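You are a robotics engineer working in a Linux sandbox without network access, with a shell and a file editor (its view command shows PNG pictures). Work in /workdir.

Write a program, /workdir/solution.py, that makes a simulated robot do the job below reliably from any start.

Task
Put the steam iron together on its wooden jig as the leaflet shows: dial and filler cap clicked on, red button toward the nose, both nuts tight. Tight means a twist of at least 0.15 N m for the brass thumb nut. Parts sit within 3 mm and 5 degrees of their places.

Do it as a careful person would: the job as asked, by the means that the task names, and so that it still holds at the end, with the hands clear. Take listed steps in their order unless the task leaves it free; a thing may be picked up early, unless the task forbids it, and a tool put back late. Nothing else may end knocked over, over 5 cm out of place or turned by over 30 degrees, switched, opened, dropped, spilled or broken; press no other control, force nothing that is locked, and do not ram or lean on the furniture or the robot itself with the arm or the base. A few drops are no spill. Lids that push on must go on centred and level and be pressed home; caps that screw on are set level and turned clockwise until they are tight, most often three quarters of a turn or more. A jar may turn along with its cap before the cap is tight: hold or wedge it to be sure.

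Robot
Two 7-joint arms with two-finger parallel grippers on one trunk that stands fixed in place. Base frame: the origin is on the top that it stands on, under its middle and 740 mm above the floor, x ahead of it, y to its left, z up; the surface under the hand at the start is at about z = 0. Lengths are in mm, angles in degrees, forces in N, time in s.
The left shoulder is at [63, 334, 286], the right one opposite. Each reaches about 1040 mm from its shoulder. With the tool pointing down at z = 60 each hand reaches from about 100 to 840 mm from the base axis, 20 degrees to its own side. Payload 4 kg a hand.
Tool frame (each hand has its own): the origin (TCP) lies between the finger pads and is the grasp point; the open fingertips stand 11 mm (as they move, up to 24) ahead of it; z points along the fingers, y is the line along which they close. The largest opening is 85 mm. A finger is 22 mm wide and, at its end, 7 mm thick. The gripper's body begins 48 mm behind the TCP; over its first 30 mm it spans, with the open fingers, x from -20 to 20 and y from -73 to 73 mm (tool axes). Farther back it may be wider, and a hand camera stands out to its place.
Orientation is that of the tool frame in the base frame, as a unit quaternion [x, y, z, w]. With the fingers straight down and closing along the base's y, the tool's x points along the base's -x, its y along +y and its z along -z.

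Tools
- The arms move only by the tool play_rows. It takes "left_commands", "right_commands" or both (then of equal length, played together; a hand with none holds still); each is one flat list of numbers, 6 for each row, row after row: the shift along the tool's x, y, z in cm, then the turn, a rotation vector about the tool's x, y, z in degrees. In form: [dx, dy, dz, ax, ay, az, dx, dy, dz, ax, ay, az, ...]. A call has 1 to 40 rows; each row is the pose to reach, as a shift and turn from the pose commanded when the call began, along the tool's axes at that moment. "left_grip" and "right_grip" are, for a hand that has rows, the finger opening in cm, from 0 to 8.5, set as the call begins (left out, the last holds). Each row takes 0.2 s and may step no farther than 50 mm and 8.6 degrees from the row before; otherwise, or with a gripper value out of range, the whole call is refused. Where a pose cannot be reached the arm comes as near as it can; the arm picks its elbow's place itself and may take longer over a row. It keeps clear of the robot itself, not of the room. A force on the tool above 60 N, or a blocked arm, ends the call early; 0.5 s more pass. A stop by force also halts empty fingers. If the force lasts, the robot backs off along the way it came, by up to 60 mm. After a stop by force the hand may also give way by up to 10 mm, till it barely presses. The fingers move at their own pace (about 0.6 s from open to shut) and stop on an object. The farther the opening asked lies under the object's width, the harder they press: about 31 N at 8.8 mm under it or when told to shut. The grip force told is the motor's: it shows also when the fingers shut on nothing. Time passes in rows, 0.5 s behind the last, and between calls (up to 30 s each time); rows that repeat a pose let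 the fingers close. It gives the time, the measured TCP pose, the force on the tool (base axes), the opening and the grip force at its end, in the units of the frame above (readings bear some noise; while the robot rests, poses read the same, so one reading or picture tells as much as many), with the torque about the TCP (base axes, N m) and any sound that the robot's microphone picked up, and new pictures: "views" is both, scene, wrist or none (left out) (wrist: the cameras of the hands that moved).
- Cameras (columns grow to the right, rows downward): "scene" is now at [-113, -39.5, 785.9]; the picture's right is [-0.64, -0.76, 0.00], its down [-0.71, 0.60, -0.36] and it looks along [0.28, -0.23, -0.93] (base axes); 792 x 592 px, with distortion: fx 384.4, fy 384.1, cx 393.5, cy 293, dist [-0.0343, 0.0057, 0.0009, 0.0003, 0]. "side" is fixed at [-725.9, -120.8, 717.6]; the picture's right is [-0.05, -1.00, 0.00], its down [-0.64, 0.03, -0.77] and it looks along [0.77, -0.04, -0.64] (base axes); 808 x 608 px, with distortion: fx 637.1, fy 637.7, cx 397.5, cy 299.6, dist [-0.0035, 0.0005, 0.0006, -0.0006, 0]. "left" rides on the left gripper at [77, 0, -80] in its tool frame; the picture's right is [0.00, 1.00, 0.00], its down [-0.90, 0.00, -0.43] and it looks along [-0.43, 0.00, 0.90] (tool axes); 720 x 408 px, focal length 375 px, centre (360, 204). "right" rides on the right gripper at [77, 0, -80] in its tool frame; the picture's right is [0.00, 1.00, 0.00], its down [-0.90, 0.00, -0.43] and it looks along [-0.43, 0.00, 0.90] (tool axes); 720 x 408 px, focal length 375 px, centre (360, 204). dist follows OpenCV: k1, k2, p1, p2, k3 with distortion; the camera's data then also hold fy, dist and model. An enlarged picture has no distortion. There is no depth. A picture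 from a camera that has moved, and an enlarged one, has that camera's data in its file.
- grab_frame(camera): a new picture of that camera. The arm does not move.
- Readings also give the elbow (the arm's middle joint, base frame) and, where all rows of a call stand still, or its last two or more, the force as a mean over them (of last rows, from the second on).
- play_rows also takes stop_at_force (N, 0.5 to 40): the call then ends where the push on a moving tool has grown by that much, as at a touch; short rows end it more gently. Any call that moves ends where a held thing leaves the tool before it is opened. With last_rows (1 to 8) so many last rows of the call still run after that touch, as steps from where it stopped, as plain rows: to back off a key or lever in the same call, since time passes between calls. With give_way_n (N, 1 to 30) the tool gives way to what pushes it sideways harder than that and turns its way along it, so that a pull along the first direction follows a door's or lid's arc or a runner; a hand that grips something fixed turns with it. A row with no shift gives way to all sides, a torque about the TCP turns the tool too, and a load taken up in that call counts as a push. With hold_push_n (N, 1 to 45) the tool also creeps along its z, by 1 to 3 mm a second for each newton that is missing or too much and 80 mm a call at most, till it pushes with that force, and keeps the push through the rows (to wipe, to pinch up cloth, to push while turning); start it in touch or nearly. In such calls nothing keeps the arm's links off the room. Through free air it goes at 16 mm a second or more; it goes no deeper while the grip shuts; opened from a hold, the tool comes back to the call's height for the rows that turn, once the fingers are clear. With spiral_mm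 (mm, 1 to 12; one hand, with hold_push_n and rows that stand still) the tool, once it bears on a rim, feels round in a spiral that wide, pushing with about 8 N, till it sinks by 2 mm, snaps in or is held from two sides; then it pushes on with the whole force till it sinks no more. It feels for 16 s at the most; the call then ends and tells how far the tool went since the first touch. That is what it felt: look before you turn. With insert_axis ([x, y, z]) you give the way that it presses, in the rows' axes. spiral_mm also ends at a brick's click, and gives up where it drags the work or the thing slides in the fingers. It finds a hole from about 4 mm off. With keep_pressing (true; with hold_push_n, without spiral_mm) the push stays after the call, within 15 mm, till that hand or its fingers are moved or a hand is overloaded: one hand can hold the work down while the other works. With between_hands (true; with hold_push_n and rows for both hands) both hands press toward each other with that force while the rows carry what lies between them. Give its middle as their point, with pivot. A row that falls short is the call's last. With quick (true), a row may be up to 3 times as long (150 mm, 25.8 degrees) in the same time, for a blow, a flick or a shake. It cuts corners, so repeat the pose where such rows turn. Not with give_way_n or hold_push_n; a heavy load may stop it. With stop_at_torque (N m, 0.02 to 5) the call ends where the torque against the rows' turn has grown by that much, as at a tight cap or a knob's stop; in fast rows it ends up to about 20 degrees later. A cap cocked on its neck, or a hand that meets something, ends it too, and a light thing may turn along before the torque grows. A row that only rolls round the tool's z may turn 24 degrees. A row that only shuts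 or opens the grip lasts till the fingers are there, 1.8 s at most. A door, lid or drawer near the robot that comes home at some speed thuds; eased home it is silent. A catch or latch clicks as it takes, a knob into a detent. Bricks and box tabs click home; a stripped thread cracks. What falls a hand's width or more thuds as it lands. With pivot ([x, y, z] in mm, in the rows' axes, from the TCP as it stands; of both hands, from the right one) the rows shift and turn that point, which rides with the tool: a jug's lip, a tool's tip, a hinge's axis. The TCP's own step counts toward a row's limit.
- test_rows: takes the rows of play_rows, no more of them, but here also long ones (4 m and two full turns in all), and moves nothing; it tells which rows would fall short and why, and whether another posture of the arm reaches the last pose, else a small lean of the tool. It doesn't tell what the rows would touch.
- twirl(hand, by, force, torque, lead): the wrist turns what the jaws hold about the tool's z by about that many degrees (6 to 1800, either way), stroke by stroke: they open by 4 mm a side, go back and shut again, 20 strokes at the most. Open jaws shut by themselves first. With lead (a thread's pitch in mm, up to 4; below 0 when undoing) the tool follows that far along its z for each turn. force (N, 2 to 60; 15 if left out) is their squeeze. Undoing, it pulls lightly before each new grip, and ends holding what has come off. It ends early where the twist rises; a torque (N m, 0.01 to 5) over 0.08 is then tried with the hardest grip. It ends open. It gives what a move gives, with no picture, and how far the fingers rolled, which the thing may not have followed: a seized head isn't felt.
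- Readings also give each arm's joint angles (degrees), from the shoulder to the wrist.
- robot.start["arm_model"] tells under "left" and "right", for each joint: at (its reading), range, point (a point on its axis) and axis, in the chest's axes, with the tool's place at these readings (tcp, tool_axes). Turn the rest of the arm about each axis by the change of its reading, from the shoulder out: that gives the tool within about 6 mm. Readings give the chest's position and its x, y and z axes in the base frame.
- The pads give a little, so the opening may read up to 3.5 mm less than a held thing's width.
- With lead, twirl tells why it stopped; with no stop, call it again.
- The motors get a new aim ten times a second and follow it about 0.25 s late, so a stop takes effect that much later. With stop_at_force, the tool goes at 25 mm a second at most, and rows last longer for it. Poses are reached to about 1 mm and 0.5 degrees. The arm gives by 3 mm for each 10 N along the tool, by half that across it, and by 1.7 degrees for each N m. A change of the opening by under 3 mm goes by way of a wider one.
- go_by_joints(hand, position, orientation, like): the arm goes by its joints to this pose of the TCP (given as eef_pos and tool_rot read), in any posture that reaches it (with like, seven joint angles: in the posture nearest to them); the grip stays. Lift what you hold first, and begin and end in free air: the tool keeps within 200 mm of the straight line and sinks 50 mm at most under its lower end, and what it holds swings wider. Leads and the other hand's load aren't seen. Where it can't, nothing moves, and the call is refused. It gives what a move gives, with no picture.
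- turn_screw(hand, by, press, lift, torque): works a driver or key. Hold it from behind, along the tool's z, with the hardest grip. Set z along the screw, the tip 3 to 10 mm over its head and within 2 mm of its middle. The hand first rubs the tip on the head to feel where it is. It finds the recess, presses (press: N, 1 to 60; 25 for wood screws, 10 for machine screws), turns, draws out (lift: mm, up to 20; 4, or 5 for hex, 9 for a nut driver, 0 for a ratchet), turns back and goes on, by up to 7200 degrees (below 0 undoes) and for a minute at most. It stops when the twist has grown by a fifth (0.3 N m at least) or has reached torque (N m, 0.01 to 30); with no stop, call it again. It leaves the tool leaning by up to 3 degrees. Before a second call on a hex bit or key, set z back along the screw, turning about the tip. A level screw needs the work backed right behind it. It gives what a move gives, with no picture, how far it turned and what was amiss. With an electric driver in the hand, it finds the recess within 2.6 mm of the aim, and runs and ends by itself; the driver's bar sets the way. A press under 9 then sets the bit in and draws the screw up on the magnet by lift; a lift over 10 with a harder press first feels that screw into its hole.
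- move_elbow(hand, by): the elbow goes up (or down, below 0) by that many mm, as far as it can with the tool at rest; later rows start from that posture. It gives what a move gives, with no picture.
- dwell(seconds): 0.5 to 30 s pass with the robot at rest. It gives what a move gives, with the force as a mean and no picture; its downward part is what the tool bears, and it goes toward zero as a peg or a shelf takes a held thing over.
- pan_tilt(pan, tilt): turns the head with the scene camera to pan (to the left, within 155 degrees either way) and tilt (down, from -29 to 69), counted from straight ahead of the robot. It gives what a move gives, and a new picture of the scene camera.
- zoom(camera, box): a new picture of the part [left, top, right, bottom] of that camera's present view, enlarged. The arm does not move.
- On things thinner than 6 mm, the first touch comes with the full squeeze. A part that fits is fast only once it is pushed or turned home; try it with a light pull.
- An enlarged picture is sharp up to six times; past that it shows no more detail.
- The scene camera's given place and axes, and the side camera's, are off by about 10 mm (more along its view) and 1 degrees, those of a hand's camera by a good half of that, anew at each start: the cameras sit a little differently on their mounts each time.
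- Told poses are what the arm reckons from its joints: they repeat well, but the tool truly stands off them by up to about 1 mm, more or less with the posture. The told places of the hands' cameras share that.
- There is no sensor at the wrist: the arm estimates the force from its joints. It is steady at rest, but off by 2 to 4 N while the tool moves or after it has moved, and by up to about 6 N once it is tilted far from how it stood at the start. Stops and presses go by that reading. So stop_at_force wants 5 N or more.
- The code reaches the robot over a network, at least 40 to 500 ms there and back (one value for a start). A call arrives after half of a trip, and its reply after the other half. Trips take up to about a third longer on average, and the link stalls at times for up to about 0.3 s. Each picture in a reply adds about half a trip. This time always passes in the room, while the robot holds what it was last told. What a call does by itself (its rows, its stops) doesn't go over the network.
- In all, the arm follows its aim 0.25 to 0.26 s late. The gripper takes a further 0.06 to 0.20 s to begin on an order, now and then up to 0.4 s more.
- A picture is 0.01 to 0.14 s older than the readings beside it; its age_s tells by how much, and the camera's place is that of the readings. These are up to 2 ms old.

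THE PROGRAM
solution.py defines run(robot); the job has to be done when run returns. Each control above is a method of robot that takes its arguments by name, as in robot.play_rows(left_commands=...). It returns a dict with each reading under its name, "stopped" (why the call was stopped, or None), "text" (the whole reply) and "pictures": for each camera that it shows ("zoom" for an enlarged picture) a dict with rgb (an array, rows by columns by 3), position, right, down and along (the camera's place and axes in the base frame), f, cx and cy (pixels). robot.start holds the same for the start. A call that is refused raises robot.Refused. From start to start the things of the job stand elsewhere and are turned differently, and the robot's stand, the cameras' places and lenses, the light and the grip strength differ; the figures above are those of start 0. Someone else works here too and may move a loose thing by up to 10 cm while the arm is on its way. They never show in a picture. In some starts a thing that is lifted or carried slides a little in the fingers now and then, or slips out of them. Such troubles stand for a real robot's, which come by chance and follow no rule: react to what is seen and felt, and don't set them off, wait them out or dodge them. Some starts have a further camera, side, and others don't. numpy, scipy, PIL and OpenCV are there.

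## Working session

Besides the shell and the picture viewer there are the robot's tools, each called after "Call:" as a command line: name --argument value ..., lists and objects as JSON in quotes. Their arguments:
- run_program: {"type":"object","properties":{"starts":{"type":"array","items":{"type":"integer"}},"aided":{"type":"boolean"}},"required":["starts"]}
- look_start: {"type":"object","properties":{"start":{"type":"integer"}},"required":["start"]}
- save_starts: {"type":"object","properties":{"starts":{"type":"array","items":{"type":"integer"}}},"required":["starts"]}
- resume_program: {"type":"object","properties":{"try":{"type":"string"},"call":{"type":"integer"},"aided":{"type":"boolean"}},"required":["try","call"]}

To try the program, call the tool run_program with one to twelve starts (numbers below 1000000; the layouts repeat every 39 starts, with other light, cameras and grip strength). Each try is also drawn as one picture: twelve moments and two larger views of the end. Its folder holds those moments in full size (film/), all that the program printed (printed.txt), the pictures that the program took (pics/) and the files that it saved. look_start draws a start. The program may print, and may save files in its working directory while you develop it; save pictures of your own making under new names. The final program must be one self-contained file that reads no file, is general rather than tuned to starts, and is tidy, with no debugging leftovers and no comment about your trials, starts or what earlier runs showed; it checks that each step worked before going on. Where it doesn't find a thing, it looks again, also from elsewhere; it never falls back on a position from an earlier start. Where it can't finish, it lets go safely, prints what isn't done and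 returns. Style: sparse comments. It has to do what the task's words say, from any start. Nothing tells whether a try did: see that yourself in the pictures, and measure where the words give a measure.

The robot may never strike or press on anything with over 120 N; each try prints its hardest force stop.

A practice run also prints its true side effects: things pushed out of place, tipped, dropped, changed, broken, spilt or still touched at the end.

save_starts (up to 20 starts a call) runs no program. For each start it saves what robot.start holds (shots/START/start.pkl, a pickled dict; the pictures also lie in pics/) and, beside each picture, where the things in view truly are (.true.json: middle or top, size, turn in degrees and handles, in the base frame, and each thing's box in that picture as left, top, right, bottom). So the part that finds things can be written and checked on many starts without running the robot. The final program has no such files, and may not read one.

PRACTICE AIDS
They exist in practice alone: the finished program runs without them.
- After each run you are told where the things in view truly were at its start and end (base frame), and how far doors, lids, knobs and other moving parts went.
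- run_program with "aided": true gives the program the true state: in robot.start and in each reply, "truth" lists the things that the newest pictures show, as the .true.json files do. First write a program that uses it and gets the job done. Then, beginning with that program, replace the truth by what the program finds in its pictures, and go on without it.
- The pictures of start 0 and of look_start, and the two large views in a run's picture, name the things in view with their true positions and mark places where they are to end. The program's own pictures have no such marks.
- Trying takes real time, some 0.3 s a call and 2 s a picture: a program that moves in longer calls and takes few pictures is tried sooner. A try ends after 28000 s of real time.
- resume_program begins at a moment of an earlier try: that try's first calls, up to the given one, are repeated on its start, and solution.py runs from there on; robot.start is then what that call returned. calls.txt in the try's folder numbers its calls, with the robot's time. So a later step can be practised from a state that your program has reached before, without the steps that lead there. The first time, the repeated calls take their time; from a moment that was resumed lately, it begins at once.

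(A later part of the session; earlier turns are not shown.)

```bash
cd /workdir && cat src/g_bench.py
```

```text
# ---------------------------------------------------------------- what stands where


@dataclass(eq=False)
class Thing:
    kind: str
    T: np.ndarray
    trust: float = 1.0

    @property
    def askew(self):
        return lean_of(self.T) > 1 or self.T[2, 3] > 2

    def covers(self, other):
        outer = cv2.convexHull(apply(self.T, HULLS[self.kind].points)[:, :2].astype(np.float32))
        inner = apply(other.T, HULLS[other.kind].points[::3] * [0.6, 0.6, 1])[:, :2]
        return np.mean([cv2.pointPolygonTest(outer, point.tolist(), False) > 0 for point in inner]) > 0.25


class Bench:
    """The table, the things on it, and the ways between them."""

    def __init__(self, rig):
        self.rig = rig
        self.loose, self.jig, self.mounted = [], None, {}
        self.tones, self.lost, self.astray, self.setbacks = {}, {}, set(), Counter()
        self.table, self.area, self.walls = np.zeros((0, 2)), None, []
        self.first_bodies = np.concatenate([MAST] + [rig.body(hand) for hand in HANDS])
        self.floor, self.doubt = 280.0, 60.0

    def measure_table(self, sight):
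        """Any edge of the table may have a wall behind it, unless the robot already stood out over it."""
        self.table = np.r_[self.table, sight.table_points()]
        if len(self.table) < 500:
            raise Trouble("the table is not in view")
        self.area = cv2.boxPoints(cv2.minAreaRect(self.table.astype(np.float32))).astype(float)
        self.walls = []
        for corner, inward in zip(self.area, unit(np.roll(self.area, -1, axis=0) - self.area)):
            normal, edge = np.r_[inward, 0], inward @ corner
            reached = (self.first_bodies[:, :3] @ normal - self.first_bodies[:, 3]).min()
            if reached > edge - 50:
                self.walls.append((normal, min(edge + self.doubt / 2 + 10, reached - 22)))

    def inside(self, points):
        """How far points lie within the table's edges."""
        inward = unit(np.roll(self.area, -1, axis=0) - self.area)
        return (points @ inward.T - (inward * self.area).sum(axis=1)).min(axis=-1)

    def hands(self):
        return [hand for hand in HANDS if hand in self.rig.calibrated]

    def reluctance(self, hand):
        """After repeated setbacks with one hand, the other is worth a detour."""
        return 8 * max(self.setbacks[hand] - 1, 0)

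    def stack(self):
        on_jig = [Thing(kind_of(name), self.jig @ T) for name, T in self.mounted.items()]
        return ([] if self.jig is None else [Thing("jig", self.jig)]) + on_jig

    def missing(self):
        """How many of each kind should lie about but are not known of."""
        kinds = ["leaflet"] + ["jig"] * (self.jig is None) + [kind_of(n) for n in SEATS if n not in self.mounted]
        return Counter(kinds) - Counter(thing.kind for thing in self.loose)

    def note(self, sight, kinds=None):
        """Takes over what a sight shows of the loose things."""
        askew = [thing for thing in self.loose if thing.askew]
        for thing in self.stack()[1:] + askew:
            sight.mask_shape(HULLS[thing.kind], inv(sight.T) @ thing.T)
        wanted = self.missing() + Counter(thing.kind for thing in self.loose if not thing.askew)
        near, hits = sight.camera != "scene", []
        for kind in {"cap" if kind == "nut" else kind for kind in kinds or wanted}:
            for score, T in sight.find(kind, self.area):
                T, share = sight.settle(kind, T, (8, 5, 3, 2) if near else (12, 8, 6))
                hits.append(Thing(kind, T, score * (0.5 + 0.5 * share) * (1 if near else 0.8)))
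        kept = [Thing(old.kind, old.T, min(old.trust, 0.9 * old.trust + 0.05)) for old in self.loose
                if not old.askew and not sight.belies(old.kind, old.T)]
        self.loose = askew
        for thing in sorted(hits + kept, key=lambda thing: -thing.trust - (thing.kind == "shield") * 0.15):
            if any(thing.covers(other) or other.covers(thing) for other in self.loose + self.stack()[:1]):
                continue
            if thing.kind == "cap" and thing in hits and not ("cap" in wanted and self.is_cap(sight, thing)):
                thing.kind = "nut"
            if wanted[thing.kind] > 0:
                wanted[thing.kind] -= 1
                self.loose.append(thing)
        report(self, sight)  #dbg

    def review(self, hand, thing):
        """Looks afresh at a part that is under a hand, or was."""
        sight, thing.trust = self.rig.look(hand), 0.2
        self.note(sight)
        if thing.kind not in ROUND and not thing.askew:
            T = sight.trace(thing.kind, [t.T for t in self.loose if t.kind == thing.kind] + [thing.T])
            log("  traced", None if T is None else (T[:2, 3], round(yaw_of(T))))  #dbg
            if T is not None:
                self.loose = [t for t in self.loose if t.kind != thing.kind] + [Thing(thing.kind, T, 0.9)]

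    def is_cap(self, sight, thing):
        if sight.f / norm(thing.T[:3, 3] - sight.T[:3, 3]) < 0.8:
            sight = self.rig.magnify(sight, apply(thing.T, HULLS["cap"].points))
        T, _ = sight.settle("cap", thing.T, (5, 3, 2))
        return not sight.has_hole(T)

    def space(self, hand, without=None, now=False, extra=()):
        """The other arm counts as it stands now, or else as folded out of the way."""
        other = self.rig.arms[other_than(hand)]
        column = np.r_[other.stand, capsule(other.shoulder, other.shoulder + 350 * EZ, 50, 8)]
        things = [(t.kind, t.T) for t in self.loose + self.stack() if t is not without] + list(extra)
        return Space(self.rig.arms[hand], things, self.walls, self.rig.body(other_than(hand)) if now else column,
                     self.floor, self.doubt, 8 + 8 * min(self.rig.bumps, 3))

    def park(self, hand, avoid=None):
        """Folds an arm high over its own stand, turned away from the balls to avoid or raised over them."""
        q, space = self.rig.joints(hand), self.space(hand, now=True)
        Q = np.array([q] + [(turn, lean, 0, slope - lean, 0, 100, q[6])
                            for turn, lean, slope in product(range(-135, 136, 15), (-25, -10, 10), (80, 50, 30))])
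        links, tools = space.arm.links(Q)
        bodies = np.concatenate([links, placed(tools, hand_balls(85))], axis=1)
        gap = np.zeros(len(Q)) if avoid is None else np.minimum(space.from_balls(bodies[:, 4:], avoid), 110)
        cost = np.abs(Q - q)[:, :6].max(axis=1) / 4 + np.abs(Q[:, 1] + 10) / 2 - gap - 2 * np.minimum(gap, 45)
        cost[1:] += np.where(space.room(Q[1:], 85) > 10, 5, np.inf) + np.maximum(tools[1:, 2, 3] - 550, 0) / 5
        cost[0] += 0 if tools[0, 2, 3] > 410 and q[1] < 16 else 1000
        for k in np.argsort(cost)[:8]:
            way = space.route(q, Q[k], self.rig.opening(hand)) if k else []
            if way is not None:
                return self.rig.follow(hand, way)

    def make_way(self, hand, postures):
        """Gets the other arm out of the way of postures of this one."""
        self.park(other_than(hand), np.concatenate([self.rig.arms[hand].body(q) for q in postures]))
        if self.space(hand, now=True).room(postures[-1], self.rig.opening(hand))[0] < 0:
            raise Trouble(f"there is no room for the {hand} arm")

    def leads_to(self, hand, posture):
        return self.space(hand).route(self.rig.joints(hand), posture, self.rig.opening(hand)) is not None

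    def travel(self, hand, posture, load=None):
        start, opening = self.rig.joints(hand), self.rig.opening(hand)
        way = self.space(hand).route(start, posture, opening, load)
        if way is not None:
            self.make_way(hand, np.concatenate([np.linspace(a, b, 6) for a, b in zip([start, *way], way)]))
            way = self.space(hand, now=True).route(start, posture, opening, load)
        if way is None:
            raise Trouble(f"there is no way for the {hand} arm")
        self.rig.follow(hand, way)

    def viewpoints(self, hand, target, distances, pitches=(0, 25, 45), aside=(0,)):
        """Postures from which a hand's camera has a free view of a point: costs, postures, the cameras' poses."""
        tools = []
        for yaw, pitch, distance, side in product(range(-180, 180, 30), pitches, distances, aside):
            T = downward((0, 0, 0), yaw, pitch)
            tools.append(flat(*target - apply(T @ MOUNT, (side, 0, distance))) @ T)
        tools, space = np.array(tools), self.space(hand)
        cost, Q, _ = space.postures(tools, np.zeros(3), self.rig.opening(hand))
        sightlines = np.linspace(target + 10 * EZ, (tools @ MOUNT)[:, :3, 3], 12, axis=1)
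        free = space.from_robot(np.dstack([sightlines, np.zeros((len(tools), 12))]))
        ok = np.isfinite(cost) & (free > 0)
        return cost[ok] + np.abs(Q[ok] - self.rig.joints(hand)).max(axis=1) / 60, Q[ok], tools[ok] @ MOUNT

    def look_from(self, hand, posture):
        self.travel(hand, posture)
        self.rig.rest()
        return self.rig.look(hand)

    def tour(self, hand, target, distances, pitches, aside=(0,)):
        """Sights of a point from sides as unlike each other as the arm allows."""
        cost, Q, cameras = self.viewpoints(hand, target, distances, pitches, aside)
        novelty, aims = np.full(len(cost), 1.6), (inv(cameras) @ pose(target))[:, 0, 3]
        for attempt in range(min(8, len(cost))):
            k = (cost / 8 + np.abs(Q - self.rig.joints(hand)).max(axis=1) / 200 - novelty
                 + (aims * (-1) ** attempt > 1)).argmin()
            novelty = np.minimum(novelty, norm(cameras[:, :3, :3] - cameras[k, :3, :3], axis=(1, 2)))
            cost[k] = np.inf
            with suppress(Trouble):
                yield self.look_from(hand, Q[k])

    def glance(self, x, y):
        pan, tilt = np.degrees([np.arctan2(y, x + 100), np.arctan2(790, np.hypot(x + 100, y))])
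        reply = self.rig.call("pan_tilt", pan=float(np.clip(pan, -150, 150)), tilt=float(min(tilt + 5, 68)))
        return self.rig.sight("scene", reply["pictures"]["scene"])

    def scan(self):
        """Looks the table over with the head, one half after the other."""
        sides = np.diff(self.area[:3], axis=0)
        for share in (-0.22, 0.22):
            yield self.glance(*self.area.mean(axis=0) + share * max(sides, key=norm))

    def survey(self):
        """Parks the arms, sets the cameras right by the jig, and finds the things."""
        rig = self.rig
        self.measure_table(rig.sight("scene", rig.state["pictures"]["scene"]))
        for sight in self.scan():
            self.measure_table(sight)
        for hand, arm in rig.arms.items():
            tool = arm.forward(rig.joints(hand))[2]
            rig.follow(hand, arm.reach(rig.joints(hand)[None], raised(tool, max(360 - tool[0, 2, 3], 10)))[0])
        for hand in HANDS:
            self.park(hand, capsule((0, 0, 600), (*self.area.mean(axis=0), 0), 150, 8))
        for sight in chain(self.scan(), (self.glance(x, y) for x, y in product((500, 0), (0, 500, -500)))):
            self.measure_table(sight)
            self.note(sight, ("jig", "leaflet"))
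            if len(self.loose) == 2:
                break
        else:
            raise Trouble("the jig or the leaflet was not found")
        self.floor = 150.0
        if not [hand for hand in HANDS if self.calibrate_hand(hand)]:
            raise Trouble("no hand's camera got a good view of the jig")
        for hand in HANDS:
            self.park(hand, capsule((0, 0, 600), self.jig[:3, 3], 150, 8))
        if self.calibrate_head():
            self.table, self.doubt = np.zeros((0, 2)), 6.0
            self.loose = [Thing(thing.kind, thing.T, 0.1) for thing in self.loose]
        for sight in self.scan():
            self.table = np.r_[self.table, sight.table_points()]
            self.note(sight)
        self.measure_table(self.glance(*self.area.mean(axis=0)))
        self.peer(list(self.missing()), 4)
        self.floor = 0.0

    def lose(self, kind, place):
        self.lost[kind] = place
        self.astray.add(kind)

    def forget(self, kind):
        self.loose = [thing for thing in self.loose if thing.kind != kind]
        self.astray.add(kind)

    def knows(self, kind):
        """A part that was just lost is sought even if its twin is at hand: it may lie in the way."""
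        return not self.missing()[kind] if kind in self.astray else any(thing.kind == kind for thing in self.loose)

    def search(self, kind):
        """If a part is missing, looks for it: with the head, then with the hands."""
        if self.knows(kind):
            return
        self.floor, self.table = 150.0, np.zeros((0, 2))
        try:
            for hand in HANDS:
                self.park(hand, capsule((0, 0, 600), self.jig[:3, 3], 150, 8))
            for sight in self.scan():
                self.table = np.r_[self.table, sight.table_points()]
                self.note(sight)
            self.loose = [t for t in self.loose if t.kind not in self.astray or t.trust > 0.3]
            for shift in sorted(product((0, 280, -280), repeat=2), key=norm) if kind in self.lost else ():
                if not self.knows(kind) and self.inside(self.lost[kind] + shift) > -100:
                    self.locate(kind, self.lost[kind] + shift)
            if not self.knows(kind):
                self.peer([kind], 10)
        finally:
            self.floor = 0.0
        self.astray.discard(kind)
        if not self.knows(kind):
            raise Trouble(f"no {kind} was found")

    def locate(self, kind, place):
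        """Looks from several sides for a part that may lie near a place any way up, or on top of something."""
        target, ways = np.r_[place, 25], ((300, 370), (0, -12))
        hand = max(self.hands(), key=lambda hand: len(self.viewpoints(hand, target, *ways)[0]))
        sights = list(islice(self.tour(hand, target, *ways), 4))
        dump(self, "locate", kind, place, sights)  #dbg
        if len(sights) > 1 and len(self.tones.get(kind, ())) > 10:
            self.make_out(kind, place, sights)

    def make_out(self, kind, place, sights):
        """An overturned cap may have passed for a nut, so nuts have to bear a closer look."""
        reaches = (4, 3, 2, 1.5, 1) if kind in ROUND else (10, 7, 5, 3, 2, 1.5)
        others = [thing for thing in self.stack() + self.loose
                  if (kind, thing.kind) != ("cap", "nut") or fit_freely(sights, "nut", thing.T, reaches, 2)[1] > 0.75]
        volume = Volume(kind, sights, self.tones[kind], place)
        for thing in others:
            volume.rule_out(thing.kind, thing.T)
        for sight in sights:
            sight.covers = [(SHAPES[thing.kind], inv(sight.T) @ thing.T) for thing in others if thing.kind != kind]
        for _ in range(4):
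            fits = [fit_freely(sights, kind, T, reaches, 10) for T in volume.guesses()]
            T, share, count = max(fits, key=lambda result: (result[1] - 0.5) * result[2])
            log("  located", kind, T[:3, 3], round(yaw_of(T)), round(lean_of(T)), round(share, 2), count); truth(kind, T); [snap(f"loc{j}", s, [(SHAPES[kind], inv(s.T) @ T)], 1) for j, s in enumerate(sights)]  #dbg
            if share > (0.72 if kind in ROUND else 0.62) and count > 60:
                level = lean_of(T) < (9 if kind in ROUND else 2.5) and T[2, 3] < 4
                found = Thing(kind, levelled(T) if level else T)
                self.loose = [t for t in self.loose if t in others or not found.covers(t)] + [found]
                return
            volume.rule_out(kind, T)

    def peer(self, kinds, looks):
        """Looks with the hands' cameras for missing things, first where the head saw no bare table."""
        low, high = self.area.min(axis=0), self.area.max(axis=0)
        cells = np.mgrid[low[0]:high[0]:25, low[1]:high[1]:25, 8:9].reshape(3, -1).T
        cells = cells[self.inside(cells[:, :2]) > 20]
        space, spots = self.space(HANDS[0]), np.c_[cells, np.zeros(len(cells))][:, None]
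        vacant = (space.from_solids(spots, False) > 12) & (space.from_robot(spots) > 0)
        for leaflet in (thing for thing in self.loose if thing.kind == "leaflet"):
            vacant &= apply(inv(leaflet.T), cells)[:, 1] < -40
        hidden = KDTree(self.table).query(cells[:, :2])[0] > 12
        chance = np.where(vacant & hidden, 1, 0.02) * np.exp(-(norm(cells - self.jig[:3, 3], axis=1) / 600) ** 2)
        near, wanted = cdist(cells, cells) < 110, self.missing()
        for _ in range(looks):
            if all(self.missing()[kind] < min(wanted[kind], 2) for kind in kinds):
                return
            k = (near @ chance * (chance > chance.max() / 5)).argmax()
            views = [(*view, hand) for hand in self.hands()
                     for view in zip(*self.viewpoints(hand, cells[k], (330, 420)))]
            chance[near[k]] *= 0.3
            log("peer", cells[k], len(views))  #dbg
            with suppress(Trouble):
                for _, posture, _, hand in sorted(views, key=lambda view: view[0])[:1]:
                    sight = self.look_from(hand, posture)
                    self.note(sight)
                    chance[sight.in_sight(apply(inv(sight.T), cells))] *= 0.1

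    def spot_jig(self, sight):
        hits = [(score, *sight.settle("jig", T, (10, 6, 4, 3))) for score, T in sight.find("jig", self.area)]
        return max(hits, key=lambda hit: hit[0] * hit[2])[1] if hits else None

    def calibrate_hand(self, hand):
        """Finds how a hand's camera truly sits, and the jig's place, from several views of the empty jig."""
        jig = next(thing.T for thing in self.stack() + self.loose if thing.kind == "jig")
        sights, places = [], []
        for sight in self.tour(hand, apply(jig, (-10, 0, JIG_TOP)), (280, 350), (0, 25), (-80, 80)):
            place = self.spot_jig(sight)
            if place is not None:
                sights.append(sight)
                places.append(place)
            if len(sights) == 5:
                break
        if len(sights) < 3:
            return False
        jig = min(places, key=lambda T: sum(norm(T - other) + 100 * norm((T - other)[:3, :3]) for other in places))
        terms = [(s, SHAPES["jig"], lambda x, s=s: inv(s.told @ nudge(x)) @ jig @ flat(x[6], x[7], 0, x[8]))
                 for s in sights]
        x, share, _, _ = fit(terms, np.zeros(9), [8, 8, 8, 1.5, 1.5, 1.5, 30, 30, 5], (25, 18, 12, 8, 5, 3, 2, 1.5))
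        log("calibrated", hand, len(sights), x[:6], (jig @ flat(x[6], x[7], 0, x[8]))[:2, 3], round(yaw_of(jig) + x[8], 2), round(share, 2))  #dbg
        if share < 0.7:
            return False
        self.rig.lens[hand] = nudge(x)
        self.agree(hand, jig @ flat(x[6], x[7], 0, x[8]))
        self.rig.calibrated.add(hand)
        self.loose = [thing for thing in self.loose if thing.kind != "jig"]
        return True

    def agree(self, hand, jig):
        """The jig keeps the place where it was first measured; a hand that sees it elsewhere is set right."""
        self.jig = jig if self.jig is None else self.jig
        self.rig.frame[hand] = self.jig @ inv(jig) @ self.rig.frame[hand]

    def calibrate_head(self):
        sight = self.rig.magnify(self.glance(*self.jig[:2, 3]), apply(self.jig, rect(-240, 220, 150, 0)))
        place = self.spot_jig(sight)
        if place is None:
            return False
        first = inv(sight.T) @ self.jig @ inv(place) @ sight.T
        terms = [(sight, SHAPES["jig"], lambda x: inv(sight.T @ first @ nudge(x)) @ self.jig)]
        tries = [fit(terms, np.zeros(6), [20, 20, 20, 1, 1, 1], (28, 20, 14, 10, 7, 5, 3, 2, 2)[k:]) for k in range(4)]
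        x, share, _, _ = max(tries, key=lambda result: result[1])
        log("head", (first @ nudge(x))[:3, 3], turn_of(first @ nudge(x)), round(share, 2))  #dbg
        if share > 0.7:
            self.rig.lens["scene"] = first @ nudge(x)
        return share > 0.7

    def seat(self, name):
        """Where a part belongs, going by the part that it sits on."""
        under = {"plate": None, "dial": "tank", "cap": "tank"}.get(name, "plate")
        iron = flat(0, 0, JIG_TOP) if under is None else self.mounted[under] @ inv(SEATS[under])
        return self.jig @ iron @ SEATS[name]

    def proud_by(self, name):
        """How high a mounted part stands over its seat."""
        return (inv(self.seat(name)) @ self.jig @ self.mounted[name])[2, 3]

    def sits(self, name, T):
        off, (height, lean) = inv(self.seat(name)) @ T, SEATED[kind_of(name)]
        in_line = norm(off[:2, 3]) < 5 and (kind_of(name) in ROUND or abs(yaw_of(off)) < 4)
        return in_line and -5 < off[2, 3] < height and lean_of(off) < lean

    def set_down(self, name, T):
        """Books a part as seated at T, as far as its seat leaves it play."""
        seat = self.seat(name)
        off = inv(seat) @ T
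        if kind_of(name) in ROUND:
            off = flat(*off[:3, 3])
        else:
            play = np.array([2, 2, 1.6, 0.8, 0.8, 2])
            off = nudge(np.r_[off[:3, 3], turn_of(off)].clip(-play, play))
        self.mounted[name] = inv(self.jig) @ seat @ off

    def inspect(self, sights, newest=None):
        """Fits the jig and all that is on it to sights. Returns the share of the newest part's edges that were met."""
        jig, poses = self.jig, dict(self.mounted)
        threaded = [name for name in THREADED if name in poses and name != newest]
        names = [name for name in poses if not (threaded and name == "plate")]
        spread = [2, 2, 1, 0.12, 0.12, 0.5]
        for name in names:
            spread += [2, 2, 3, 2, 2, 2] if name == newest else [0.3, 0.3, 0.1, 0.02, 0.02, 0.2]
        terms = []
        for sight in sights:
            back = inv(sight.T) @ jig
            sight.covers = [(SHAPES[kind_of(name)], back @ poses[name]) for name in names]
            terms.append((sight, SHAPES["jig"], lambda x, back=back: back @ nudge(x)))
            terms += [(sight, SHAPES[kind_of(name)],
                       lambda x, back=back, k=k: back @ nudge(x) @ poses[names[k]] @ nudge(x[6 * k + 6:]))
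                      for k, name in enumerate(names)]
        tries = []
        for dx, dy in ((0, 0), (3, 0), (-3, 0), (0, 3), (0, -3)):
            tries.append(fit(terms, np.r_[dx, dy, np.zeros(len(spread) - 2)], spread, (4, 2.5, 1.5, 1, 0.8)))
            if tries[-1][1] > 0.8:
                break
        x, share, count, _ = max(tries, key=lambda result: result[1])
        log("  inspect", round(share, 2), count, x[:6], *[f"{n[:2]}{x[6 * k + 6:6 * k + 12][[0, 1, 2, 3, 4, 5] if n == newest else [0, 1, 5]]}" for k, n in enumerate(names)])  #dbg
        [snap(f"insp{j}", s, [(sh, f(x)) for ss, sh, f in terms if ss is s], 2) for j, s in enumerate(sights)]  #dbg
        if share > 0.5 and count > 120:
            self.agree(sights[0].camera, flat(*(jig @ nudge(x))[:3, 3], yaw_of(jig) + x[5]))
            self.mounted.update({name: poses[name] @ nudge(x[6 * k + 6:]) for k, name in enumerate(names)})
            if threaded:
                self.find_studs(sights, jig @ nudge(x), threaded[-1])
        if newest:
            sight, shape, place = terms[1 + names.index(newest)]
            return fit([(sight, shape, lambda _: place(x))], [0], [1], [1])[1]

    def find_studs(self, sights, jig, name):
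        """Once the plate is covered, its studs are sought within the play of the holes that they stand in."""
        rims = self.mounted[name] @ flat(-SEATS[name][0, 3], 0, THREADED[name])
        middle = flat(*rims[:2, 3], self.mounted["plate"][2, 3], yaw_of(rims))

        def plate(x):
            slope = (x[2] - x[1]) / (STUDS[1] - STUDS[0])
            return middle @ flat(x[0], x[1] - slope * STUDS[0], 0, np.degrees(slope))

        terms = [(s, SHAPES["studs"], lambda x, s=s: inv(s.T) @ jig @ plate(x)) for s in sights]
        tries = [fit(terms, (dx, dy, dy), [0.4] * 3, (0.6, 0.4)) for dx, dy in product((0, -0.6, 0.6), repeat=2)]
        x, share, _, error = max(tries, key=lambda result: result[1] - 0.05 * norm(result[0]))
        self.mounted["plate"] = plate(x.clip(-1.2, 1.2) * (error < 0.25) * (share > 0.65))
        log("  studs", round(share, 2), x, error)  #dbg
        [snap(f"stud{j}", s, [(sh, f(x))], 2) for j, (s, sh, f) in enumerate(terms)]  #dbg
```

```bash
cd /workdir && cat src/h_choose.py && cat src/a_head.py | sed -n 1,100p
```

```text
# ---------------------------------------------------------------- choosing how to take a part

Plan = namedtuple("Plan", "cost purpose hand thing grip posture opening shift", defaults=[None])


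class Planner:
    """A part goes straight to its seat if it can; else it is laid down elsewhere first, or towed out of a corner."""

    def __init__(self, bench, name):
        self.bench, self.name, self.kind = bench, name, kind_of(name)
        self.sizes = GRIPS[self.kind]
        self.costs, self.grips = grips(self.kind, SPOTS[self.kind])
        self.turns = np.array([flat(0, 0, 0, yaw) for yaw in range(0, 360 if self.kind in ROUND else 1, 10)])
        self.at_seat, self.inertia = {}, 0.01
        for hand in bench.hands():
            cost = self.over_seat(hand, self.grips)[0]
            if self.kind in ROUND:
                cost = np.tile(cost.reshape(-1, len(PITCHES)).min(axis=0), len(SPOTS[self.kind]))
            self.at_seat[hand] = cost

    def over_seat(self, hand, grips):
        clear = 10 if self.kind == "shield" else 0
        tools = raised(self.bench.seat(self.name) @ grips, clear)
        return self.bench.space(hand).postures(tools, (self.sizes.rise - clear) * EZ, self.sizes.width + 14)

    def on_table(self, hand, thing, tools, opening=None):
        shifts = self.sizes.retreat * way_out(tools)
        space = self.bench.space(hand, thing, extra=[(thing.kind, thing.T)])
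        cost, _, Q = space.postures(tools, shifts, opening or self.sizes.opening)
        cost += np.abs(Q - self.bench.rig.joints(hand)).max(axis=1) * self.inertia
        return cost + self.bench.reluctance(hand), Q

    def plans(self, thing):
        for hand, at_seat in self.at_seat.items():
            cost, Q = self.on_table(hand, thing, thing.T @ self.grips)
            for purpose, total in (("seat", cost + self.costs + at_seat), ("lay", cost + self.costs + 12)):
                k = total.argmin()
                if np.isfinite(total[k]):
                    yield Plan(total[k], purpose, hand, thing, self.grips[k], Q[k], self.sizes.opening)

    def rescues(self, thing):
        """A part that lies askew is first stood upright on the table."""
        costs, holds = grips(self.kind, SPOTS[self.kind], ROUGH[self.kind][0])
        if lean_of(thing.T) > 35 and self.kind in LIES:
            holds = turning_grips(self.kind, thing.T)
            costs = np.array([lean_of(as_laid(inv(hold))) / 4 for hold in holds])
        tools, opening = thing.T @ holds, min(self.sizes.opening + 4, 85)
        costs = costs + 4 * (1 + tools[:, 2, 2]) + tools[:, 2, 3] / 4
        for hand in self.at_seat:
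            cost, Q = self.on_table(hand, thing, tools, opening)
            k = (cost + costs).argmin()
            if np.isfinite(cost[k]):
                yield Plan((cost + costs)[k], "rescue", hand, thing, holds[k], Q[k], opening)

    def passable(self, plan):
        """Whether the arm finds a way to the part and, if it is to go straight there, on to the seat."""
        if not self.bench.leads_to(plan.hand, plan.posture):
            return False
        if plan.purpose != "seat":
            return True
        cost, _, Q = self.over_seat(plan.hand, self.turns @ plan.grip)
        space, load = self.bench.space(plan.hand, plan.thing), load_balls(self.kind, inv(plan.grip))
        return space.route(plan.posture, Q[cost.argmin()], self.sizes.width, load) is not None

    def best(self):
        things = [thing for thing in self.bench.loose if thing.kind == self.kind]
        for source, askew in ((self.rescues, True), (self.plans, False), (self.tows, False)):
            plans = [plan for thing in things if thing.askew == askew for plan in source(thing)]
            for plan in sorted(plans, key=lambda plan: plan.cost):
                if self.passable(plan):
                    return plan
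        self.bench.forget(self.kind)
        raise Trouble(f"the {self.kind} is out of reach")

    def lying(self, hand, places, without=None):
        """The gap between the part, lying at each of the places, and everything else."""
        space = self.bench.space(hand, without)
        balls = placed(places, load_balls(self.kind, np.eye(4)))
        gap = np.minimum(space.from_solids(balls, table=False), space.from_robot(balls))
        return np.minimum(gap, self.bench.inside(balls[..., :2]).min(axis=1))

    def tows(self, thing):
        """A rough hold is enough to slide a part over the table to where a good one fits."""
        costs, rough = grips(self.kind, SPOTS[self.kind], *ROUGH[self.kind])
        if self.kind == "shield":
            costs, rough = map(np.concatenate, zip((costs, rough), grips("shield", HEEL)))
        opening = min(self.sizes.opening + (-6 if self.kind in ROUND else 8), 85)
        shifts = np.array([d * flat(0, 0, 0, a)[:3, 0] for d in (60, 110, 170, 230) for a in range(0, 360, 30)])
        passed = np.array([shifted(thing.T, share * shift) for shift in shifts for share in (0.2, 0.4, 0.6, 0.8, 1)])
        gaps = self.lying(HANDS[0], passed, thing).reshape(-1, 5).min(axis=1)
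        shifts, gaps = shifts[gaps > -3], gaps[gaps > -3]
        gains = np.array([self.cost_at(thing, shifted(thing.T, shift)) for shift in shifts])
        gains = gains / 3 - np.minimum(gaps, 30) / 10 + norm(shifts, axis=1) / 100
        for hand in self.at_seat if len(shifts) else ():
            cost, Q = self.on_table(hand, thing, thing.T @ rough, opening)
            for k in np.argsort(cost + costs)[:6]:
                tools = np.tile(raised(thing.T @ rough[k], 9), (len(shifts), 1, 1))
                total = cost[k] + costs[k] + gains + self.bench.space(hand, thing).postures(tools, shifts, opening)[0]
                if np.isfinite(total.min()):
                    yield Plan(total.min(), "tow", hand, thing, rough[k], Q[k], opening, shifts[total.argmin()])

    def strain(self, hand, xy):
        return ((norm(xy - self.bench.rig.arms[hand].shoulder[:2], axis=-1) - 480) / 220) ** 4

    def cost_at(self, thing, T):
        """What it would cost to take the thing from another place."""
        lay, thing.T = thing.T, T
        costs = [plan.cost for plan in self.plans(thing)]
        thing.T = lay
        return min(costs, default=50 + min(self.strain(hand, T[:2, 3]) for hand in self.at_seat))

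    def resting_place(self, hand, held):
        """A free place from which the part can go straight to its seat. `held` is its pose in the tool."""
        low, high = self.bench.area.min(axis=0), self.bench.area.max(axis=0)
        grid = np.mgrid[low[0]:high[0]:45, low[1]:high[1]:45].reshape(2, -1).T
        placer = min(self.at_seat, key=lambda h: (self.at_seat[h] + self.costs).min())
        strain = self.strain(hand, grid) + self.strain(placer, grid) + norm(grid - self.bench.jig[:2, 3], axis=1) / 250
        order = np.argsort(strain)[:150]
        lie = as_laid(held)
        balls = placed(lie @ inv(held), hand_balls(self.sizes.opening))
        lowest = min(apply(lie, SHAPES[self.kind].points)[:, 2].min(), (balls[:, 2] - balls[:, 3]).min() + 3)
        lie = shifted(lie, -np.r_[lie[:2, 3], lowest])
        places = np.array([flat(x, y, 0, yaw) for x, y in grid[order] for yaw in range(0, 360, 30)]) @ lie
        gaps = self.lying(hand, places)
        cost = np.repeat(strain[order], 12) - np.minimum(gaps, 70) / 15 + np.where(gaps > 20, 0, np.inf)
        order = np.argsort(cost)[:200]
        tools = raised(places[order] @ inv(held), 5)
        space, q, load = self.bench.space(hand), self.bench.rig.joints(hand), load_balls(self.kind, held)
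        laying, _, Q = space.postures(tools, self.sizes.retreat * way_out(tools), self.sizes.opening)
        cost = cost[order] + laying + np.abs(Q - q).max(axis=1) / 100
        best = (np.inf, None, None)
        for k in np.argsort(cost)[:min(25, np.isfinite(cost).sum())]:
            onward = self.cost_at(Thing(self.kind, None), levelled(places[order[k]]))
            if cost[k] + onward < best[0] and space.route(q, Q[k], self.sizes.width, load) is not None:
                best = cost[k] + onward, places[order[k]], Q[k]
                if onward < (self.at_seat[placer] + self.costs).min() + 3:
                    break
        if best[1] is None:
            raise Trouble(f"there is no room to lay the {self.kind} down")
        return best[1:]
"""Puts the steam iron together on its jig. Lengths in mm, angles in degrees, poses as 4x4 matrices."""
import re
from collections import Counter, namedtuple
from contextlib import suppress
from dataclasses import dataclass
from functools import partial
from itertools import chain, islice, product

import cv2
import numpy as np
from numpy.linalg import inv, norm
from scipy.sparse.csgraph import dijkstra
from scipy.spatial import KDTree
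from scipy.spatial.distance import cdist
from scipy.spatial.transform import Rotation

HANDS = ("left", "right")
EY, EZ = np.eye(3)[1:]
RANDOM = np.random.default_rng(0)


class Trouble(Exception):
    """A step did not work out."""


# A search in a picture or a plan that comes out empty is a setback like any other.
FAULTS = (Trouble, ArithmeticError, LookupError, ValueError, cv2.error)


def other_than(hand):
    return HANDS[1 - HANDS.index(hand)]


def pose(p=(0, 0, 0), turn=(0, 0, 0)):
    T = np.eye(4)
    T[:3, :3] = Rotation.from_rotvec(np.array(turn, float), degrees=True).as_matrix()
    T[:3, 3] = p
    return T


def nudge(x):
    return pose(x[:3], x[3:6])


def flat(x, y, z=0.0, yaw=0.0):
    return pose((x, y, z), (0, 0, yaw))


def downward(p, yaw, pitch=0.0, roll=0.0):
    """Fingers down, the camera toward yaw. Pitch raises the camera's side."""
    return pose(p, (0, 0, yaw)) @ np.diag([1.0, -1, -1, 1]) @ pose(turn=(0, pitch, 0)) @ pose(turn=(roll, 0, 0))


def raised(T, dz):
    return shifted(T, dz * EZ)


def shifted(T, by):
    T = T.copy()
    T[..., :3, 3] += by
    return T


def apply(T, points):
    return np.asarray(points, float) @ T[:3, :3].T + T[:3, 3]


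def turn_of(T):
    return Rotation.from_matrix(T[:3, :3]).as_rotvec(degrees=True)


def yaw_of(T):
    return np.degrees(np.arctan2(T[1, 0], T[0, 0]))


def lean_of(T):
    return np.degrees(np.arccos(np.clip(T[2, 2], -1, 1)))


def levelled(T):
    return flat(*T[:2, 3], 0, yaw_of(T))


def unit(v):
    return v / (norm(v, axis=-1, keepdims=True) + 1e-12)


def wrap(angle):
    return (angle + 180) % 360 - 180


def apart(A, B):
    """The distance and the angle between two poses."""
    return norm(A[:3, 3] - B[:3, 3]), norm(turn_of(inv(A) @ B))


def placed(T, balls):
    """Balls (x, y, z, radius) carried by one pose or by many."""
    centres = balls[:, :3] @ np.swapaxes(T[..., :3, :3], -1, -2) + T[..., None, :3, 3]
    return np.concatenate([centres, np.broadcast_to(balls[:, 3:], (*centres.shape[:-1], 1))], axis=-1)
```

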